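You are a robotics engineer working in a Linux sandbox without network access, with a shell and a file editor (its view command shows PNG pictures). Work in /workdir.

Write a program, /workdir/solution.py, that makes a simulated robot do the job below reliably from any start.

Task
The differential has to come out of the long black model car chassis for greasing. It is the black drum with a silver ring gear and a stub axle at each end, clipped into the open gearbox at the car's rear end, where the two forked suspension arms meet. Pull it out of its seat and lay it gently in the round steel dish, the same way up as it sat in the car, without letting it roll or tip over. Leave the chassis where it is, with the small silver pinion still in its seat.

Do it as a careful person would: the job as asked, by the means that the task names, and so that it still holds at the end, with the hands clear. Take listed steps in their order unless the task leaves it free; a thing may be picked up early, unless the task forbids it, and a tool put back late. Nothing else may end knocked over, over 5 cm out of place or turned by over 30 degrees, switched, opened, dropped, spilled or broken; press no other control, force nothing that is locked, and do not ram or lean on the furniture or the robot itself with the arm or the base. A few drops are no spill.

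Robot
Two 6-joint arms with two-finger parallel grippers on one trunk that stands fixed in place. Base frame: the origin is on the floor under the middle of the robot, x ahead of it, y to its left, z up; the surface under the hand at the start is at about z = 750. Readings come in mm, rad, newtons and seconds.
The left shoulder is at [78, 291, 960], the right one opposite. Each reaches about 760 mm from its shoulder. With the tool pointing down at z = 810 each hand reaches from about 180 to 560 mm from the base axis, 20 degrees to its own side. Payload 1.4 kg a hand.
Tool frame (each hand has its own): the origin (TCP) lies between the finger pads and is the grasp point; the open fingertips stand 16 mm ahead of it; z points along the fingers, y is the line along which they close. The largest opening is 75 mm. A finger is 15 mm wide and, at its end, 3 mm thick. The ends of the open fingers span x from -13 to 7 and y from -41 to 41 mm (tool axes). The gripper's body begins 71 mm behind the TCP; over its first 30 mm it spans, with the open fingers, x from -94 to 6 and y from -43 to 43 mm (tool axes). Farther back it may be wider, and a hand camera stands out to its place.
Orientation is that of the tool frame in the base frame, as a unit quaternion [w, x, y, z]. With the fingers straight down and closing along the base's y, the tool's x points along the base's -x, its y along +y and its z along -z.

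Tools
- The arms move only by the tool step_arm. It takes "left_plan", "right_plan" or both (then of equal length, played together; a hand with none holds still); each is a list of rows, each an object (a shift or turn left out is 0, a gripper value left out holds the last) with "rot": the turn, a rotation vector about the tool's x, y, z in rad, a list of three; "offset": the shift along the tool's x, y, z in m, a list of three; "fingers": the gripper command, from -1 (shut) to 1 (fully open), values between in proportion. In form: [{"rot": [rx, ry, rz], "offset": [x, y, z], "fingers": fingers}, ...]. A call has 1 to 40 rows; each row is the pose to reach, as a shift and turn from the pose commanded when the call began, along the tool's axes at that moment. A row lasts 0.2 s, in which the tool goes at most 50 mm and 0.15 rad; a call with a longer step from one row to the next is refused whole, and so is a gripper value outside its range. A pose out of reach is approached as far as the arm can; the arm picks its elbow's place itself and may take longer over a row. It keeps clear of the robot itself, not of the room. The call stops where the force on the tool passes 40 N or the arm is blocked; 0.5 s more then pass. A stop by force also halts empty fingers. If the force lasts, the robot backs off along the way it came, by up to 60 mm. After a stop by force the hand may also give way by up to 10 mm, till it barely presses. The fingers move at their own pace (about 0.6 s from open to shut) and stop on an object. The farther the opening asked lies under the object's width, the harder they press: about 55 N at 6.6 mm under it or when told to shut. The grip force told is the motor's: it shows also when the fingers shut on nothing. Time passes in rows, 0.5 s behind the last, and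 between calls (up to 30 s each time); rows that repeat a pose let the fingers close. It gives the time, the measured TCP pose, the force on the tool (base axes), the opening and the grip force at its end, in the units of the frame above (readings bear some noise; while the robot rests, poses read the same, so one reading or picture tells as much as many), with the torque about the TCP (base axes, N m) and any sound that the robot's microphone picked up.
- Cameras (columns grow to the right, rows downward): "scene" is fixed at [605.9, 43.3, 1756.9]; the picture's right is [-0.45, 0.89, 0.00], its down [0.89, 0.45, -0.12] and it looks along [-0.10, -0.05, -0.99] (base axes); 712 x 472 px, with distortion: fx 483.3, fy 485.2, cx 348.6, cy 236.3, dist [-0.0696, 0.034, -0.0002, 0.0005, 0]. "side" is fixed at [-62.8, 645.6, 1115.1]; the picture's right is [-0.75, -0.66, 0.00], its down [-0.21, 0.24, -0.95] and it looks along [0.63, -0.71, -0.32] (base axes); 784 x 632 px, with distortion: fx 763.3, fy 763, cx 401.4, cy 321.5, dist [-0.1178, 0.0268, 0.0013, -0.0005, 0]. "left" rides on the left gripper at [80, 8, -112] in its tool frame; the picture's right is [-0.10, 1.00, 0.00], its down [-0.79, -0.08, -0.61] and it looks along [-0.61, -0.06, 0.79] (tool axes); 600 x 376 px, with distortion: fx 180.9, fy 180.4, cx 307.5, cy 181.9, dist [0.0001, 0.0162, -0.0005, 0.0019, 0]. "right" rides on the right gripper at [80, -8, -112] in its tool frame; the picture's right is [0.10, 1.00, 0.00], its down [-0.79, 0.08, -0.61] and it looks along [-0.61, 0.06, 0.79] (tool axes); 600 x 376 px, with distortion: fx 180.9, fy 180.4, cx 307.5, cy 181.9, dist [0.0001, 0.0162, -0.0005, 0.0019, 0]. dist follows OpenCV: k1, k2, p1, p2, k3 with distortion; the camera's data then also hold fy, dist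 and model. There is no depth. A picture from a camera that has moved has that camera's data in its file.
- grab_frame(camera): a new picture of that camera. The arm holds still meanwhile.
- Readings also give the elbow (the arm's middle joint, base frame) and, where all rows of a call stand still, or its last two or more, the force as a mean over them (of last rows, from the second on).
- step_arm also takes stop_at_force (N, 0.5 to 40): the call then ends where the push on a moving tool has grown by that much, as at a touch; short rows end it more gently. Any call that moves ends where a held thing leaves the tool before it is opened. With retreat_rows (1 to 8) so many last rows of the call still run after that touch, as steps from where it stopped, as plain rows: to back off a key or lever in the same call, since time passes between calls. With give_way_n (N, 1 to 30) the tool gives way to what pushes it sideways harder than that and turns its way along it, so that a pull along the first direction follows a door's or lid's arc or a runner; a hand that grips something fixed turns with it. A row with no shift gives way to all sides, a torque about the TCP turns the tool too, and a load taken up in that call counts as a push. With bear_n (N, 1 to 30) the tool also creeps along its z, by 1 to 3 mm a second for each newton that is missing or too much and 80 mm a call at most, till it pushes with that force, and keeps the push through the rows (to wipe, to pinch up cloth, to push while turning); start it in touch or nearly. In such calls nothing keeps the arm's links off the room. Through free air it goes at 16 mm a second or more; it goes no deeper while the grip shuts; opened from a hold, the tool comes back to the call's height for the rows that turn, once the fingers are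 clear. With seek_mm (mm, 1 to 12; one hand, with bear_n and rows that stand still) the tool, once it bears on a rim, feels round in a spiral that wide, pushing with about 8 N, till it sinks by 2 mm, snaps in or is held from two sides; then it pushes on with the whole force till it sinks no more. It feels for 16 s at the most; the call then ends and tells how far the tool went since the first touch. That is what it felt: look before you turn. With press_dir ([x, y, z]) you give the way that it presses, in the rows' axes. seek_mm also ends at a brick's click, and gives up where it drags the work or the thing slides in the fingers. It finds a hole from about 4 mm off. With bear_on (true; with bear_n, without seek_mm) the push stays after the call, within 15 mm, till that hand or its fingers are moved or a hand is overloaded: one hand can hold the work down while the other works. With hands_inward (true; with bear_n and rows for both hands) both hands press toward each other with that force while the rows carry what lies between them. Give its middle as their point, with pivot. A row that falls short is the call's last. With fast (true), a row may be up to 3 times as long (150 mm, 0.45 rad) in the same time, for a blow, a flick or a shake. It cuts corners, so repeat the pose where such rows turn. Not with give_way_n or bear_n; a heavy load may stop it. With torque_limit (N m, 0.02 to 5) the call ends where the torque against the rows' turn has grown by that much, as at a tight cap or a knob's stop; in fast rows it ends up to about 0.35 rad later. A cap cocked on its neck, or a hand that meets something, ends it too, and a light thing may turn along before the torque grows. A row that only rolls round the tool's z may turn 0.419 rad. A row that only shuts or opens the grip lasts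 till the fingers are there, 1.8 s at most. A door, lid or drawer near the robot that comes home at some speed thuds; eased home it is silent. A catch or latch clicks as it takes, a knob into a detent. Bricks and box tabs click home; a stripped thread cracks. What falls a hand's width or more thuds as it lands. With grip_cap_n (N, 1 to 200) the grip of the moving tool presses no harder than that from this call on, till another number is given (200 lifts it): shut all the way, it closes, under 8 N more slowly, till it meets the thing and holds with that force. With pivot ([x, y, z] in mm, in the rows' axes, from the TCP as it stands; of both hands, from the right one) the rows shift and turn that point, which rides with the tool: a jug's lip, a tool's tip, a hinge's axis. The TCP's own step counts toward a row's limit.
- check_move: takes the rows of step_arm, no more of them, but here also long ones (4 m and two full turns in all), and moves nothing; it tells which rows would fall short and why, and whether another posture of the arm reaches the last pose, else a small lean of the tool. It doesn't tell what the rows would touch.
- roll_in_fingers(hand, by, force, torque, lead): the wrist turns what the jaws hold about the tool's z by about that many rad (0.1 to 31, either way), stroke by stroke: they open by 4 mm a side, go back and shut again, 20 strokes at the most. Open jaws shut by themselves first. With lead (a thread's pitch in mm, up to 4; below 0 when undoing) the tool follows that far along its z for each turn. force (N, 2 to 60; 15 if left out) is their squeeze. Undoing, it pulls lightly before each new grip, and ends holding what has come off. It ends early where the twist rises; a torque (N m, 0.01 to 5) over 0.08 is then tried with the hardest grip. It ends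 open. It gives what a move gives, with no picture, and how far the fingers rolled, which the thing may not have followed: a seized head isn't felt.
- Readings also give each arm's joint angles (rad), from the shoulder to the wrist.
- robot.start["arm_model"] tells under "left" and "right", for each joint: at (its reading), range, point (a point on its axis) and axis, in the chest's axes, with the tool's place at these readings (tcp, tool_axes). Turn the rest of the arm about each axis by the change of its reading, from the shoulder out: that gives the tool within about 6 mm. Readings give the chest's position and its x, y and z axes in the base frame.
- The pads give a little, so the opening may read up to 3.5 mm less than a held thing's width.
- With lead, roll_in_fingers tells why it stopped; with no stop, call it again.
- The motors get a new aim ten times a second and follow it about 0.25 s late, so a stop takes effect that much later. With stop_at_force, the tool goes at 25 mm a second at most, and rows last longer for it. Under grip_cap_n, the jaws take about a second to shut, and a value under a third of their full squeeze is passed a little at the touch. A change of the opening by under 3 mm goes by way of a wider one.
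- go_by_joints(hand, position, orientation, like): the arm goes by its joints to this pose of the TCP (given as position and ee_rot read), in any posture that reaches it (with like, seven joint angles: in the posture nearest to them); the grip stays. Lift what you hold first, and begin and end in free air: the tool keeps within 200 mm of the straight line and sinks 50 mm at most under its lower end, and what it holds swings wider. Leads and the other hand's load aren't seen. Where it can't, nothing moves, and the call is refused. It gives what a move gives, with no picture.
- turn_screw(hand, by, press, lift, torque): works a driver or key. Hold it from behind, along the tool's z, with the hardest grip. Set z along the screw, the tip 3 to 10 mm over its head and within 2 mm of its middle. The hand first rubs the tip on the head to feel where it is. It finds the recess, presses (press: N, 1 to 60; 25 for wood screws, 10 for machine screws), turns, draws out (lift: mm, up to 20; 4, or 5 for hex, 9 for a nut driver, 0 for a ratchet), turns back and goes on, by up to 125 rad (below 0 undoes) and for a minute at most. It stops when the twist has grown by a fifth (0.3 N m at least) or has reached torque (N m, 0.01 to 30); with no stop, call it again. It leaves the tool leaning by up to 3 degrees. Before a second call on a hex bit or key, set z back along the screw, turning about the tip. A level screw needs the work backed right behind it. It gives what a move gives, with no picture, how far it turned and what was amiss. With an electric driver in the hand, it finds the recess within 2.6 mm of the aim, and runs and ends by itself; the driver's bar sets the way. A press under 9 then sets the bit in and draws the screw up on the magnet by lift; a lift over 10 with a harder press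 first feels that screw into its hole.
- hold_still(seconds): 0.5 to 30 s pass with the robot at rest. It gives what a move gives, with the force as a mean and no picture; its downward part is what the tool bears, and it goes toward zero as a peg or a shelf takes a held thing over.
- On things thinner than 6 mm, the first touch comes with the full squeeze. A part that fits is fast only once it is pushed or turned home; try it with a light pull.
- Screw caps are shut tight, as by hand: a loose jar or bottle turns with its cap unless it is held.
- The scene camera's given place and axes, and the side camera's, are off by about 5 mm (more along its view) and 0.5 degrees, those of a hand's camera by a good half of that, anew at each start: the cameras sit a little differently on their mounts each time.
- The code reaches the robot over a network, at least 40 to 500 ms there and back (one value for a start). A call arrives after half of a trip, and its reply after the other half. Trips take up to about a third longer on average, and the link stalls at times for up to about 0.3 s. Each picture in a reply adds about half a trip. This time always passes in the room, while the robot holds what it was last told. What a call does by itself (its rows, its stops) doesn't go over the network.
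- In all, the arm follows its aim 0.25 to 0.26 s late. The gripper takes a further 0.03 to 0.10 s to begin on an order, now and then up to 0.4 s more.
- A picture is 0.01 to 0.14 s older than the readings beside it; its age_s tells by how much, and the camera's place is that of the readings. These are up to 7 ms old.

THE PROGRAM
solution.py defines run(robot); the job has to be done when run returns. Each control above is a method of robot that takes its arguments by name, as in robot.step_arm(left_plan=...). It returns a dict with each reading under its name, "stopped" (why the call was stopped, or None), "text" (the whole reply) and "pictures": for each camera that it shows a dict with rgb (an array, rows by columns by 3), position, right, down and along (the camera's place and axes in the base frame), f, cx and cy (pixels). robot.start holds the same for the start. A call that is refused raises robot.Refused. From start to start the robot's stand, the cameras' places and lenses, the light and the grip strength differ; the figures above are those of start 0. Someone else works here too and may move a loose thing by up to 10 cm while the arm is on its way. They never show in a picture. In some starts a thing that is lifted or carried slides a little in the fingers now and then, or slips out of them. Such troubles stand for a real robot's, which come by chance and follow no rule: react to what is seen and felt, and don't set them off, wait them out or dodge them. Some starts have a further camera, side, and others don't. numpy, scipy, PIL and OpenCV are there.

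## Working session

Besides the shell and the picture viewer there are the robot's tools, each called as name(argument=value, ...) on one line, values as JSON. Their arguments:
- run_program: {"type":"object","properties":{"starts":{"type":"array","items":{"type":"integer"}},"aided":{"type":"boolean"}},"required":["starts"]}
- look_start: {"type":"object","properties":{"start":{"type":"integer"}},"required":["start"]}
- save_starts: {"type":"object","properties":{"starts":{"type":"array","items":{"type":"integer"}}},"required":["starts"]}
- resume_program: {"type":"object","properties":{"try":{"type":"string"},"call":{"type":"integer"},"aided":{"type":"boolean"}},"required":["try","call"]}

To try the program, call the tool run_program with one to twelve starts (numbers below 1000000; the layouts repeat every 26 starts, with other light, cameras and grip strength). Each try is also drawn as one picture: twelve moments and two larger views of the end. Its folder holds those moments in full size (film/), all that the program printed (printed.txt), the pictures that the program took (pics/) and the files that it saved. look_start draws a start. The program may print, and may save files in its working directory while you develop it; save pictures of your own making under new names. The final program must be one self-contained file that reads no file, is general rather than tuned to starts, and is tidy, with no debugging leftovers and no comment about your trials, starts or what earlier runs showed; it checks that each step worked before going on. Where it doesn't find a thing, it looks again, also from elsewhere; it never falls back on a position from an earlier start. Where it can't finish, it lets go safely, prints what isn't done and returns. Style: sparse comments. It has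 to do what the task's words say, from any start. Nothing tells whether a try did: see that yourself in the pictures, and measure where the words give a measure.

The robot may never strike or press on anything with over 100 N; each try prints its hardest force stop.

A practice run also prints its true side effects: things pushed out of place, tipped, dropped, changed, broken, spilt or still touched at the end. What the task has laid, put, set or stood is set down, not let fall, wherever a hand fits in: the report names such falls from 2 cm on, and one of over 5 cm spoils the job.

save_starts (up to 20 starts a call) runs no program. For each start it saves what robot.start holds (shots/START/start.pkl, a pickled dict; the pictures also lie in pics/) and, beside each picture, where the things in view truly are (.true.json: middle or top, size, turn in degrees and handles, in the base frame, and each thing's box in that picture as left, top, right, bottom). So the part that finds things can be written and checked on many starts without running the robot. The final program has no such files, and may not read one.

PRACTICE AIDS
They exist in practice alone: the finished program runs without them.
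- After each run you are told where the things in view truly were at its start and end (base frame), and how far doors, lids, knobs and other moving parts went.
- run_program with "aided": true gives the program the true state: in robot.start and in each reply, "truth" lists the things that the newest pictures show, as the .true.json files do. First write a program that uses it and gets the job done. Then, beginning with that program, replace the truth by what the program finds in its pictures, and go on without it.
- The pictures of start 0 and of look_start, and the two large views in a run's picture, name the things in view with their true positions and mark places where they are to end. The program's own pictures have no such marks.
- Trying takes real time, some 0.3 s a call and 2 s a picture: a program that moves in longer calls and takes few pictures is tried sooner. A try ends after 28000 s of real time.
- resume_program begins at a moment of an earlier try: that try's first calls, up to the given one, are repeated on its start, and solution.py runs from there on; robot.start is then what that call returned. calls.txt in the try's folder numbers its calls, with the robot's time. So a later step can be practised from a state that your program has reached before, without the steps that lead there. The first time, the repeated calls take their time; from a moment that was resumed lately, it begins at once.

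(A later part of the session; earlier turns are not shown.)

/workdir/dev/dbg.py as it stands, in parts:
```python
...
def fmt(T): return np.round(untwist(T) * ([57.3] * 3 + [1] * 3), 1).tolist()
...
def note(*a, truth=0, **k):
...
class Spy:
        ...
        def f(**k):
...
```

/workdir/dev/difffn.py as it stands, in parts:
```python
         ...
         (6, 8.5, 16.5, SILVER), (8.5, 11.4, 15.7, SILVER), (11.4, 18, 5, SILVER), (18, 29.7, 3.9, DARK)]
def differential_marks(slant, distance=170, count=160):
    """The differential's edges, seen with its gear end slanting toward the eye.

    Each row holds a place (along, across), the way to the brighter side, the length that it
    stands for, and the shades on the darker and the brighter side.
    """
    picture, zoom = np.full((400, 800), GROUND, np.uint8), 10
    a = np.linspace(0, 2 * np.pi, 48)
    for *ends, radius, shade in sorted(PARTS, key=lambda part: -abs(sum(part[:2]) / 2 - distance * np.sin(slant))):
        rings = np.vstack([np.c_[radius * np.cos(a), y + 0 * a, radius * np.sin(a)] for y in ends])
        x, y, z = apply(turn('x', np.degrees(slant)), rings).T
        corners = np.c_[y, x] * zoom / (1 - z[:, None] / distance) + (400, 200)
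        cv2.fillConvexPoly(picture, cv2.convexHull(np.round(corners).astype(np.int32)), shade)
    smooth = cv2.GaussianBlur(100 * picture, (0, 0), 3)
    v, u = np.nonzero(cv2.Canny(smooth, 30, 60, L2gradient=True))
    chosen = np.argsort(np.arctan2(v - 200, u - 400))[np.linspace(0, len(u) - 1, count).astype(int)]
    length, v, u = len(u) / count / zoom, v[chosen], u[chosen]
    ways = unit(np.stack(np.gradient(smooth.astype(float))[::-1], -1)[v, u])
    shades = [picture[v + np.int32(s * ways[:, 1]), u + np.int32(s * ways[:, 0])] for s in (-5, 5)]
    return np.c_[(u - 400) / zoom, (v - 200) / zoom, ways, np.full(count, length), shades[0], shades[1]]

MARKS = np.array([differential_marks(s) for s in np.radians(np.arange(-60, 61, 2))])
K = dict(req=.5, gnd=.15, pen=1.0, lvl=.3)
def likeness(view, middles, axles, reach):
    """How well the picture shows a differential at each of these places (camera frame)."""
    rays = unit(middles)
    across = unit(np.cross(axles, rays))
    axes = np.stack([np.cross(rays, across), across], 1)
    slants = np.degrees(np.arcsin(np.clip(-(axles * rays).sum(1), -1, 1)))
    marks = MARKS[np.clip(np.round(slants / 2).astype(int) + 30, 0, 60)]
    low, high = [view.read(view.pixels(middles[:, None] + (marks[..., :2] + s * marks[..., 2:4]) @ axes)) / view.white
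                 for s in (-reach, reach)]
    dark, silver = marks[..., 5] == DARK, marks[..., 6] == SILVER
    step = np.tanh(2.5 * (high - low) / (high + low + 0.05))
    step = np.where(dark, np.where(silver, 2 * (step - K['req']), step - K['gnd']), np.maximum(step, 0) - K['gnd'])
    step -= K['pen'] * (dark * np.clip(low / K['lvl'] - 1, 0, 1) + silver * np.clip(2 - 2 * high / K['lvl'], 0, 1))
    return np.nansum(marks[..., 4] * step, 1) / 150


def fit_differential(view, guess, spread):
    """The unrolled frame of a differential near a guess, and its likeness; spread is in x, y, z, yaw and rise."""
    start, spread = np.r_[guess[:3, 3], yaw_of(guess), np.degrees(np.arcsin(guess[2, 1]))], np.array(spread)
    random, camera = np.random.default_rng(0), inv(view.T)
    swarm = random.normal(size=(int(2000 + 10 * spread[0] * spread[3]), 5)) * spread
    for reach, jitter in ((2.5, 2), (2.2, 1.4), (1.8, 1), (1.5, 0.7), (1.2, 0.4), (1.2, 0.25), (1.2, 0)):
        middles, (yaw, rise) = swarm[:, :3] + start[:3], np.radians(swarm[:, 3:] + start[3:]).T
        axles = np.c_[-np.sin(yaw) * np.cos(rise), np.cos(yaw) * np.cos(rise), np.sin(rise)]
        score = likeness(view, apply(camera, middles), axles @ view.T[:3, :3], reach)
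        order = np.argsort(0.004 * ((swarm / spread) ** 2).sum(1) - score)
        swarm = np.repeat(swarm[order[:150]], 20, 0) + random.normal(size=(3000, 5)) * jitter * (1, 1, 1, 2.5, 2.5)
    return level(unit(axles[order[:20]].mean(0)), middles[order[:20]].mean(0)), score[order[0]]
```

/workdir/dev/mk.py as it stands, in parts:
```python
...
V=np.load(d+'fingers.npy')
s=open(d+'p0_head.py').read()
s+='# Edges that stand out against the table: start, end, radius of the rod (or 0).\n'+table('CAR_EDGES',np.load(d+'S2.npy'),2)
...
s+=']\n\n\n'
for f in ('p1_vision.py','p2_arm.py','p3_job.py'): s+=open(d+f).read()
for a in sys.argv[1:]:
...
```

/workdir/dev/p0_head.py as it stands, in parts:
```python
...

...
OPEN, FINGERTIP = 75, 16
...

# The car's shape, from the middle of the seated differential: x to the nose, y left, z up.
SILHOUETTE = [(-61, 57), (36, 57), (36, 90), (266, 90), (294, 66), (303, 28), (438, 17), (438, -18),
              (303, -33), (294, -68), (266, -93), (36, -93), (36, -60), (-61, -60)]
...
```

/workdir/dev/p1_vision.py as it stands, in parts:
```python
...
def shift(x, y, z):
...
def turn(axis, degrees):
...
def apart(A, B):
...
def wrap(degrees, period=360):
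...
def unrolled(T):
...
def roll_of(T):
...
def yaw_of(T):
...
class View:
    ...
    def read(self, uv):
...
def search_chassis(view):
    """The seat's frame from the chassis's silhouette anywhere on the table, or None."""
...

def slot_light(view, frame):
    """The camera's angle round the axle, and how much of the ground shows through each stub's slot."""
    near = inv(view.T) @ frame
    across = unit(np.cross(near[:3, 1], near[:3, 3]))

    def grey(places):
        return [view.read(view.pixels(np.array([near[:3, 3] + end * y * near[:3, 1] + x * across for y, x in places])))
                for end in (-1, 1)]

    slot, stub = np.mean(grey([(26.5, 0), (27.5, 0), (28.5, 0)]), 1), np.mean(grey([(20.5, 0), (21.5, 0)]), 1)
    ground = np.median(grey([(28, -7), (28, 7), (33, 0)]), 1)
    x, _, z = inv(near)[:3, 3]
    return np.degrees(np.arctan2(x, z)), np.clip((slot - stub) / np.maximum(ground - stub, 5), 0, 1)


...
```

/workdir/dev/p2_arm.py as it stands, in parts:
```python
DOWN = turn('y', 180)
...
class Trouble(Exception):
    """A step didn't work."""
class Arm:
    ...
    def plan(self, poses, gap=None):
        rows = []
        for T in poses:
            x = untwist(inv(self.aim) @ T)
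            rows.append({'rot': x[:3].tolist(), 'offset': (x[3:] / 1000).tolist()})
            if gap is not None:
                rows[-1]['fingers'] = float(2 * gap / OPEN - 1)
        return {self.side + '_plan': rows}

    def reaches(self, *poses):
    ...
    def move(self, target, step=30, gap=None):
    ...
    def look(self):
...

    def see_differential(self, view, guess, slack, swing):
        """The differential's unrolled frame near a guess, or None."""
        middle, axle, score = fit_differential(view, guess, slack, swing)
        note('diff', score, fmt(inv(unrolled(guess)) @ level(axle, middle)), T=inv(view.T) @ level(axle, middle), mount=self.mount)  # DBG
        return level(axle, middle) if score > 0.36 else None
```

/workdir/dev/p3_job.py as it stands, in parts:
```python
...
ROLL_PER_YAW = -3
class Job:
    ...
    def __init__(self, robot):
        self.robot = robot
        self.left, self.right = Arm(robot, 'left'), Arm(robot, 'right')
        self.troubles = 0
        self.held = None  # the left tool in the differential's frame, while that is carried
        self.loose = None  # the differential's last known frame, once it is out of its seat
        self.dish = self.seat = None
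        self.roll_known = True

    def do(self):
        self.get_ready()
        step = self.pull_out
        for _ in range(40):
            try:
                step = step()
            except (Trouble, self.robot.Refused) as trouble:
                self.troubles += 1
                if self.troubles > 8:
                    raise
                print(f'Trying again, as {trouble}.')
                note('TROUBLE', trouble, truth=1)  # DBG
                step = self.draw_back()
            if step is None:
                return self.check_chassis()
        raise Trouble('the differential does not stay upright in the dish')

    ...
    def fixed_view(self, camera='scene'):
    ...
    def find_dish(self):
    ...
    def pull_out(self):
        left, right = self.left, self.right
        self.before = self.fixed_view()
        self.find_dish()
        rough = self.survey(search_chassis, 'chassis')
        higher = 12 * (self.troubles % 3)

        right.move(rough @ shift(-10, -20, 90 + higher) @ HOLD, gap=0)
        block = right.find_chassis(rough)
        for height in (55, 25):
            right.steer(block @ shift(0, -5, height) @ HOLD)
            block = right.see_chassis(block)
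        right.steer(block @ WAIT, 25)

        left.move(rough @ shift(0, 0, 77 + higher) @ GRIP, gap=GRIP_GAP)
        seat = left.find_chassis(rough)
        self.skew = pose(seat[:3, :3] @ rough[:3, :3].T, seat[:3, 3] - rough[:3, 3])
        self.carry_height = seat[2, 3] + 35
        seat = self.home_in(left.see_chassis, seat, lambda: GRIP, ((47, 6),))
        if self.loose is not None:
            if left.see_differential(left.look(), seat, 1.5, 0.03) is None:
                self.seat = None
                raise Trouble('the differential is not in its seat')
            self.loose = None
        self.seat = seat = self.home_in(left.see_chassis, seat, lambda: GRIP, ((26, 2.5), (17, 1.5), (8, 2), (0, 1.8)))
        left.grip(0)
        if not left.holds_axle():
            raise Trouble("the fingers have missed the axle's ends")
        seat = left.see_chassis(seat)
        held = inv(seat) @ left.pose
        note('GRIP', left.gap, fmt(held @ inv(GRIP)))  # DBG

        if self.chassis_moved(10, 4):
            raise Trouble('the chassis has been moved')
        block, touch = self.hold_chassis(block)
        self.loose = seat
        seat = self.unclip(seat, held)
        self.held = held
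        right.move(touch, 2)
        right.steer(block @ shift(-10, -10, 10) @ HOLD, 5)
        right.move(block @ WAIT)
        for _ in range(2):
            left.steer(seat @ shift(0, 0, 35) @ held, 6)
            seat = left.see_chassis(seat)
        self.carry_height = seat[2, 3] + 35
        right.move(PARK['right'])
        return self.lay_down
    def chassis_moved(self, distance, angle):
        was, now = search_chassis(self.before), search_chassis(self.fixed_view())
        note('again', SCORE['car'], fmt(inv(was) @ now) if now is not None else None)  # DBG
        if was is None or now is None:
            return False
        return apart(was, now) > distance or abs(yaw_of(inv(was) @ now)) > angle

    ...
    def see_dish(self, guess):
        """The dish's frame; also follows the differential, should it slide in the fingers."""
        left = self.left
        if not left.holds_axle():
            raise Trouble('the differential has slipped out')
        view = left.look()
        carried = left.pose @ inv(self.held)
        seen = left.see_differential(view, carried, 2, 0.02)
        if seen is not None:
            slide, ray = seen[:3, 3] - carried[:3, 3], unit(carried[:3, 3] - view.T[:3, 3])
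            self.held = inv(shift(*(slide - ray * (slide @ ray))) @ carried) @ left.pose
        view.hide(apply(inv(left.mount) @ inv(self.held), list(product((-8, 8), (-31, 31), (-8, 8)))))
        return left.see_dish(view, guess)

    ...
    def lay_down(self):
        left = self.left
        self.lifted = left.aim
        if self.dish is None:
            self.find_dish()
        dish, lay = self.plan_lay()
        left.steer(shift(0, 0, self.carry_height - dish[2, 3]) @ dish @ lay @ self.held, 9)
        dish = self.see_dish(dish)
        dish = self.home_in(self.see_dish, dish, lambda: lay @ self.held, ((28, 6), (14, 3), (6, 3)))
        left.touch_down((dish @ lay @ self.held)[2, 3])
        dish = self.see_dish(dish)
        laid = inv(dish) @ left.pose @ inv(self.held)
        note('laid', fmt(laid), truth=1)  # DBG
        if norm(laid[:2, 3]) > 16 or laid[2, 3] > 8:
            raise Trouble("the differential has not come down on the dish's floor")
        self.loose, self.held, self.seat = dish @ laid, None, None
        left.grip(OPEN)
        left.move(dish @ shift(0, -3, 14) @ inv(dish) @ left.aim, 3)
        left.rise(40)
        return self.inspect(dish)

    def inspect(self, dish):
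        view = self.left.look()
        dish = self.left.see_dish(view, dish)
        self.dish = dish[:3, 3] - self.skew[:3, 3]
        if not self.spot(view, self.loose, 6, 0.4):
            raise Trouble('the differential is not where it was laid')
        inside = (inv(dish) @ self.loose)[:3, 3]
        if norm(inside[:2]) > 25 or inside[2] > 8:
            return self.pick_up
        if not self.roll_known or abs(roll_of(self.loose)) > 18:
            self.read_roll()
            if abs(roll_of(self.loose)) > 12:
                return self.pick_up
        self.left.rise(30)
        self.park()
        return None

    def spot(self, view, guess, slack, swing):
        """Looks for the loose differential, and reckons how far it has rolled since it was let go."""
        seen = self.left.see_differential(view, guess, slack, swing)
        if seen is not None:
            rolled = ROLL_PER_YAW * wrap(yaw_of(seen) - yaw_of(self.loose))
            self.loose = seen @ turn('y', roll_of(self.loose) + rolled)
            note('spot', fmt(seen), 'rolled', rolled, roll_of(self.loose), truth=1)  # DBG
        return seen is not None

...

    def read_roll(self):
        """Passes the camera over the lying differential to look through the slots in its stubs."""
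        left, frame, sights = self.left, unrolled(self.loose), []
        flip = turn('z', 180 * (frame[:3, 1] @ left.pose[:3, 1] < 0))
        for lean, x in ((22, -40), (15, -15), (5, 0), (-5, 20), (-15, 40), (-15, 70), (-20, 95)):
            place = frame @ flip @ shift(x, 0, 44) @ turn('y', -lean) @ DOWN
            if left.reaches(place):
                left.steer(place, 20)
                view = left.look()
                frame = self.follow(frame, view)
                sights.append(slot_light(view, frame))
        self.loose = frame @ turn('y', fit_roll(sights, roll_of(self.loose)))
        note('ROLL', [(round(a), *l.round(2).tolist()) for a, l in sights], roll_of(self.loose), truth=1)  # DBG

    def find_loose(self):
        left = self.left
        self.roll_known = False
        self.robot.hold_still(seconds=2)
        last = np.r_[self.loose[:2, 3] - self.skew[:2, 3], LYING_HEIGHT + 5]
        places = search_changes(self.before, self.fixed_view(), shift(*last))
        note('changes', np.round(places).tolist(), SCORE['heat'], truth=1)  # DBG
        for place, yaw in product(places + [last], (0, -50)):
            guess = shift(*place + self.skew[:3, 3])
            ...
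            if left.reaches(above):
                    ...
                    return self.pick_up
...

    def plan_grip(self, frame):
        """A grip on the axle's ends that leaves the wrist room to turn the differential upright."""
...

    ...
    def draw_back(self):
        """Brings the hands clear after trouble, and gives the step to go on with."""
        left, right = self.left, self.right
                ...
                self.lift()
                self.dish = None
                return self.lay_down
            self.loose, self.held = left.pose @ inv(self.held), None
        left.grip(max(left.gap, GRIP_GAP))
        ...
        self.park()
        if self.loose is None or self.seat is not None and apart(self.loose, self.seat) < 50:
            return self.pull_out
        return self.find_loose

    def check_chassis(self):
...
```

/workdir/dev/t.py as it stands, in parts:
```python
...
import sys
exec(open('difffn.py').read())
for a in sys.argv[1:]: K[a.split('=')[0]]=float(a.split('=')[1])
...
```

```bash
cd /workdir/dev; python3 - <<'E'
d=open('difffn.py').read()
parts=d[:d.index('def differential_marks')]; d=d[d.index('def differential_marks'):]
d=d.replace("\n\nMARKS =","\n\n\nMARKS =").replace("K = dict(req=.5, gnd=.15, pen=1.0, lvl=.3)\n","\n\n")
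d=d.replace("K['req']","0.5").replace("K['gnd']","0.15").replace("K['pen'] * (dark * np.clip(low / K['lvl'] - 1, 0, 1) + silver * np.clip(2 - 2 * high / K['lvl'], 0, 1))","dark * np.clip(low / 0.3 - 1, 0, 1) + silver * np.clip(2 - high / 0.15, 0, 1)")
v=open('p1_vision.py').read()
v=v[:v.index('def differential_marks')]+d+'\n\n'+v[v.index('def slot_light'):]
open('p1_vision.py','w').write(v)
h=open('p0_head.py').read()
h=h.replace("# The car's shape","# The differential's parts as they look: from and to along the axle (the gear at +y), radius, shade.\n"+parts+"\n# The car's shape")
open('p0_head.py','w').write(h)
a=open('p2_arm.py').read()
a=a[:a.index("\n    def see_differential")]
a=a.replace("float(2 * gap / OPEN - 1)","float(min(2 * gap / OPEN - 1, 1))")
open('p2_arm.py','w').write(a)

s=open('p3_job.py').read()
def rep(a,b):
    global s
    assert a in s,a
    s=s.replace(a,b)
rep("        self.dish = self.seat = None\n","        self.seated = True\n        self.dish = None\n")
rep("""                step = self.draw_back()
""","""                self.draw_back()
                step = self.lay_down if self.held is not None else self.pull_out if self.seated else self.find_loose
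""")
rep("""        self.before = self.fixed_view()
        self.find_dish()
        rough = self.survey""","""        if self.loose is None:
            self.before = self.fixed_view()
        self.find_dish()
        self.chassis = rough = self.survey""")
rep("""        if self.loose is not None:
            if left.see_differential(left.look(), seat, 1.5, 0.03) is None:
                self.seat = None
                raise Trouble('the differential is not in its seat')
            self.loose = None
        self.seat = seat =""","""        note('seated', see(left.look(), seat, (1, 1, 2, 1, 1))[1])  # DBG
        if self.loose is not None and see(left.look(), seat, (1, 1, 2, 1, 1))[1] < -0.1:
            self.seated = False
            raise Trouble('the differential is not in its seat')
        seat =""")
rep("        self.held = held\n","        self.held, self.seated = held, False\n")
rep("was, now = search_chassis(self.before), search","was, now = self.chassis, search")
rep("if was is None or now is None:","if now is None:")
rep("""        seen = left.see_differential(view, carried, 2, 0.02)
        if seen is not None:
""","""        seen, score = see(view, carried, (2, 1, 2, 1, 1))
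        if score > 0.3:
""")
rep("        self.lifted = left.aim\n        if self.dish","        if self.dish")
rep("        self.lifted = left.aim\n","")
rep("self.loose, self.held, self.seat = dish @ laid, None, None","self.loose, self.held = dish @ laid, None")
rep("""        if not self.spot(view, self.loose, 6, 0.4):
            raise Trouble('the differential is not where it was laid')
""","""        seen, score = see(view, self.loose @ turn('x', 8), (7, 7, 4, 25, 5))
        if score < 0.3:
            raise Trouble('the differential is not where it was laid')
        self.came_to_rest(seen)
""")
a=s.index("    def spot("); b=s.index("    def read_roll")
s=s[:a]+'''    def came_to_rest(self, frame):
        """Reckons how far the differential has rolled since it was let go."""
        rolled = ROLL_PER_YAW * wrap(yaw_of(frame) - yaw_of(self.loose))
        self.loose = frame @ turn('y', roll_of(self.loose) + rolled)
        note('rest', fmt(frame), 'rolled', rolled, roll_of(self.loose), truth=1)  # DBG

    def follow(self, frame, view=None, slack=4):
        seen, score = see(view or self.left.look(), frame, (slack, slack, slack, slack, slack))
        if score < 0.05:
            raise Trouble('the left camera has lost the differential')
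        self.loose = seen @ turn('y', roll_of(self.loose))
        return seen

'''+s[b:]
a=s.index("        for place, yaw in product(places"); b=s.index("    def plan_grip")
s=s[:a]+'''        best = (None, 0.12)
        for place, yaw in product(places + [last], (0, -50)):
            guess = shift(*place + self.skew[:3, 3])
            above = guess @ turn('z', yaw) @ shift(0, 0, 80 + 10 * (self.troubles % 2)) @ DOWN
            if best[1] < 0.45 and left.reaches(above):
                left.move(above, gap=OPEN)
                best = max(best, see(left.look(), guess @ turn('x', 17), (16, 16, 12, 180, 15)), key=lambda f: f[1])
        if best[0] is None:
            self.seated = True
            raise Trouble('the differential is not to be found')
        self.came_to_rest(best[0])
        return self.pick_up

'''+s[b:]
rep("""                self.dish = None
                return self.lay_down
""","""                self.dish = None
                return
""")
rep("""        if self.loose is None or self.seat is not None and apart(self.loose, self.seat) < 50:
            return self.pull_out
        return self.find_loose
""","")
rep("Brings the hands clear after trouble, and gives the step to go on with.","Brings the hands clear after trouble.")
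s=s.replace("see(left.look()","fit_differential(left.look()").replace("see(view","fit_differential(view")
open('p3_job.py','w').write(s)
g=open('dbg.py').read()
g+='''_fit = fit_differential
def fit_differential(view, guess, spread):
    T, score = _fit(view, guess, spread)
    note('diff', score, fmt(inv(unrolled(guess)) @ T), 'rise %d' % np.degrees(np.arcsin(T[2, 1])), T=inv(view.T) @ T, mount=None)
    return T, score
'''
open('dbg.py','w').write(g)
E
python3 mk.py; cd ..; python3 -c "import solution"; rm -f notes.txt
```

```text
(no output)
```

run_program(starts=[19], aided=true)

```text
start 19: the program ran to its end; ended at 537 s after 319 calls; force stops 0; side effects: differential tipped; steel washer was pushed out of place; steel washer was pushed out of place; picture: runs/022_start19/film.png
truly, at the start (base frame, mm): model car chassis middle [642.0, 20.0, 766.0], turned -90.0 degrees; steel parts dish middle [330.0, 200.0, 760.0], turned -90.0 degrees; right suspension arm middle [452.0, -28.0, 779.0], turned to -0.0 degrees (shut 0.0, open 22.0); differential middle [456.0, 22.0, 782.0], turned -90.0 degrees; crown gear middle [456.0, 25.0, 782.0], turned to -0.0 degrees (shut 0.0, open 360.0); pinion shaft middle [481.0, 21.0, 782.0], turned to -0.0 degrees (shut 0.0, open 360.0); pinion in its bearings middle [482.0, 21.0, 782.0], turned -90.0 degrees; steel washer middle [327.0, 226.0, 755.0], turned -50.0 degrees; steel washer middle [348.0, 222.0, 755.0], turned -90.0 degrees; left suspension arm middle [453.0, 67.0, 777.0], turned to -0.0 degrees (shut 0.0, open 22.0); drive shaft middle [528.0, -340.0, 753.0], turned -94.0 degrees; wheel nut middle [465.0, -415.0, 780.0], turned -70.0 degrees; drive shaft middle [550.0,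 -340.0, 753.0], turned -84.0 degrees; small screwdriver middle [535.0, 364.0, 758.0], turned 7.0 degrees; hub carrier middle [468.0, -414.0, 766.0], turned -70.0 degrees; 2 mm black hex key middle [600.0, 125.0, 751.0], turned -102.0 degrees
truly, at the end (base frame, mm): model car chassis middle [642.0, 20.0, 766.0], turned -90.0 degrees; steel parts dish middle [294.0, 193.0, 760.0], turned -112.0 degrees; crown gear middle [362.0, 201.0, 765.0], turned to 22.3 degrees (shut 0.0, open 360.0); differential middle [360.0, 203.0, 764.0], turned 140.0 degrees; steel washer middle [409.0, 281.0, 751.0], turned 36.0 degrees; left suspension arm middle [453.0, 67.0, 777.0], turned to -0.0 degrees (shut 0.0, open 22.0); small screwdriver middle [535.0, 364.0, 758.0], turned 7.0 degrees; pinion shaft middle [481.0, 20.0, 782.0], turned to -0.0 degrees (shut 0.0, open 360.0); pinion in its bearings middle [482.0, 20.0, 782.0], turned -90.0 degrees; 3 mm silver hex key middle [512.0, 409.0, 751.0], turned -10.0 degrees; right suspension arm middle [451.0, -29.0, 779.0], turned to -0.0 degrees (shut 0.0, open 22.0); 2 mm black hex key middle [600.0, 125.0, 751.0], turned -102.0 degrees; white cap middle [610.0, 311.0, 758.0], turned 39.0 degrees; thread lock tube middle [629.0, 288.0, 756.0], turned 39.0 degrees; wheel nut middle [465.0, -415.0, 780.0], turned -70.0 degrees; hub carrier middle [468.0, -414.0, 766.0], turned -70.0 degrees
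truly, parts that move: right suspension arm turns from 0 (shut) to 22 (open) degrees: -0 at the start, -0 to -0 on the way, -0 at the end; crown gear turns from 0 (shut) to 360 (open) degrees: -0 at the start, -1.1 to 22.3 on the way, 22.3 at the end; pinion shaft turns from 0 (shut) to 360 (open) degrees: -0 at the start, -0.2 to 0.1 on the way, -0 at the end; left suspension arm turns from 0 (shut) to 22 (open) degrees: -0 at the start, -0 to -0 on the way, -0 at the end; parts scale tare button slides from 0 (shut) to 2 (open) mm: -0 at the start, -0 to -0 on the way, -0 at the end
Trying again, as the left arm stopped: stopped in row 17 (left hand): the held thing left the tool; the commanded pose is now the measured one.
Trying again, as the fingers have missed the axle's ends.
Trying again, as the fingers have missed the axle's ends.
Trying again, as the left camera has lost the differential.
Trying again, as the left camera has lost the differential.
Trying again, as the left camera has lost the differential.
Trying again, as the left camera has lost the differential.
Trying again, as the left camera has lost the differential.
Not done: the left camera has lost the differential.
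```

```bash
cd /workdir/runs; grep -v " car \| pull \| lower " 022_start19/notes.txt | cut -c1-170 | sed -n 5,62p
```

```text
28.1 diff 0.2 [0.7, -0.1, 1.6, 0.3, -0.2, 1.3] rise -1 
28.1 seated 0.2 
40.4 GRIP 61.5 [0.1, 0.0, -0.1, -0.1, -0.1, 0.2] 
40.4 again 0.79 [0.0, 0.0, 0.0, 0.0, 0.0, 0.0] 
50.8 PRESS [-0.4 -1.5 -6.1] 
55.5 !! ['heard: pop'] None 
80.5 yaw 0 0 0 
85.0 !! [] stopped in row 17 (left hand): the held thing left the tool; the commanded pose is now the measured one 
85.0 TROUBLE the left arm stopped: stopped in row 17 (left hand): the held thing left the tool; the commanded pose is now the measured one TRUE [273 105 764] yaw 158 rise
95.7 changes [[274.0, 110.0, 769.0], [444.0, 34.0, 769.0]] [0.367000013589859, 0.050999999046325684] TRUE [271 106 764] yaw 155 rise 16 roll -110
99.8 diff 0.47 [-0.9, 41.9, 154.5, -6.4, -6.5, -7.7] rise 13 
99.8 rest [3.3, 18.7, 159.1, 271.0, 97.0, 766.0] rolled -471.21 -112.63 TRUE [271 106 764] yaw 155 rise 16 roll -110
99.8 plan grip 180 -16 
104.8 diff 0.6 [3.8, -0.4, -1.5, 4.3, -2.7, 0.2] rise 17 
107.3 diff 0.61 [1.0, -0.1, -0.2, 0.5, -0.1, 0.7] rise 18 
109.9 diff 0.58 [0.7, -0.2, -0.5, 0.9, 2.0, 0.1] rise 18 
112.7 diff 0.61 [-7.4, 0.5, 1.9, 1.2, 0.7, 1.8] rise 11 
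115.3 diff 0.72 [2.2, -0.1, -0.4, -0.9, 0.0, -0.3] rise 13 
117.8 diff 0.71 [0.7, -0.1, -0.3, -0.3, -1.4, 0.4] rise 14 
120.5 diff 0.66 [1.7, -0.1, -0.3, -0.6, 0.2, -0.5] rise 16 
127.2 PICK 61.2 [0.4, 0.5, -0.4, -2.1, 1.5, 0.9] TRUE [270 104 764] yaw 156 rise 16 roll -109
131.7 yaw -30 180 -66 
135.8 diff 0.64 [0.1, 0.2, 1.1, 3.0, 1.2, -3.1] rise 10 
135.8 dish 0.68 0.61 [5.9, 8.4, 61.8] [-0.1, -2.2, 0.0, -1.1, -5.1, -0.6] 
138.7 diff 0.66 [1.4, 0.0, 0.1, 0.7, 0.2, 0.3] rise 11 
138.7 dish 0.62 0.55 [3.8, 0.5, 43.8] [0.2, -1.9, -0.0, -0.0, -0.8, -0.2] 
142.2 diff 0.57 [0.2, 0.0, 0.1, 0.8, -0.1, 0.0] rise 10 
142.2 dish 0.48 0.5 [3.7, 0.3, 25.0] [-0.2, -1.9, 0.0, 0.2, 0.2, -0.5] 
145.2 diff 0.57 [-0.7, 0.3, 1.9, -0.5, -0.4, -0.3] rise 9 
145.2 dish 0.45 0.54 [2.2, -0.1, 18.6] [0.1, -1.0, 0.0, 0.0, -0.4, 0.9] 
156.6 diff 0.63 [-1.6, 0.4, 2.5, 0.1, 0.1, -0.2] rise 8 
156.6 dish 0.42 0.58 [-2.3, -0.8, 12.9] [0.0, -1.9, 0.0, 0.3, 0.6, -0.8] 
156.6 laid [7.9, -64.6, -5.8, -5.9, 2.4, 0.4] TRUE [337 193 769] yaw 150 rise 9 roll -54
163.9 dish 0.66 0.72 [6.8, -1.2, 61.4] [-0.1, -1.8, 0.0, -1.2, -0.6, 0.3] 
163.9 diff 0.61 [1.1, -1.3, -5.1, -1.4, -4.6, 0.7] rise 15 
163.9 rest [4.7, 20.4, 152.7, 335.5, 195.0, 775.1] rolled -6.02 -68.64 TRUE [338 197 768] yaw 148 rise 15 roll -51
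167.3 diff 0.59 [1.3, -0.5, -1.7, 2.4, -3.1, -0.0] rise 16 
170.2 diff 0.66 [2.7, -0.9, -2.9, -0.7, 2.7, -1.2] rise 19 
173.2 diff 0.6 [-3.6, 0.7, 2.3, 0.6, 0.6, -0.5] rise 15 
176.1 diff 0.59 [-3.1, 0.1, 0.5, -0.9, 0.6, -0.2] rise 12 
179.1 diff 0.63 [2.5, -0.2, -0.8, -1.1, 1.5, -1.7] rise 14 
182.0 diff 0.68 [-2.5, -0.3, -1.3, -1.1, 1.5, -1.1] rise 12 
182.0 ROLL [(52, 0.0, 0.0), (43, 0.0, 0.11999999731779099), (29, 0.0, 0.009999999776482582), (16, 0.0, 0.0), (3, 0.05999999865889549, 0.0), (-7, 0.0, 0.019999999552965164
182.0 plan grip 180 -16 
185.5 diff 0.64 [3.5, 0.3, 1.0, 2.0, -5.7, 1.6] rise 15 
188.1 diff 0.57 [-4.7, 0.2, 1.0, 0.7, -0.1, -0.0] rise 11 
190.7 diff 0.61 [5.1, -0.2, -0.9, 0.1, 3.0, -0.5] rise 16 
193.7 diff 0.59 [-5.2, 0.2, 0.7, 0.3, -0.3, 0.1] rise 11 
201.2 PICK 20.1 [-0.4, 0.5, -0.1, -1.2, -1.7, -2.4] TRUE [361 189 769] yaw 149 rise 13 roll -100
201.2 TROUBLE the fingers have missed the axle's ends TRUE [361 189 769] yaw 149 rise 13 roll -100
212.7 changes [[357.0, 191.0, 769.0], [295.0, 165.0, 769.0], [443.0, 33.0, 769.0]] [0.2759999930858612, 0.07100000232458115, 0.028999999165534973, 0.014000000432133675] T
216.9 diff 0.42 [-0.7, 43.1, 153.6, -1.0, 0.8, -2.6] rise 14 
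222.3 diff 0.53 [-0.4, 44.4, 152.3, -1.9, 1.2, -2.3] rise 15 
222.3 rest [4.0, 21.4, 157.4, 358.8, 184.5, 773.4] rolled -21.24 -80.87 TRUE [361 189 768] yaw 155 rise 16 roll -109
222.3 plan grip 180 -16 
227.3 diff 0.62 [0.0, -0.0, -0.1, 1.7, -3.8, -3.7] rise 15 
229.9 diff 0.66 [1.5, -0.0, -0.1, 0.3, 1.3, 0.7] rise 16 
232.4 diff 0.63 [1.9, -0.2, -0.5, 1.0, 1.6, -0.2] rise 18 
```

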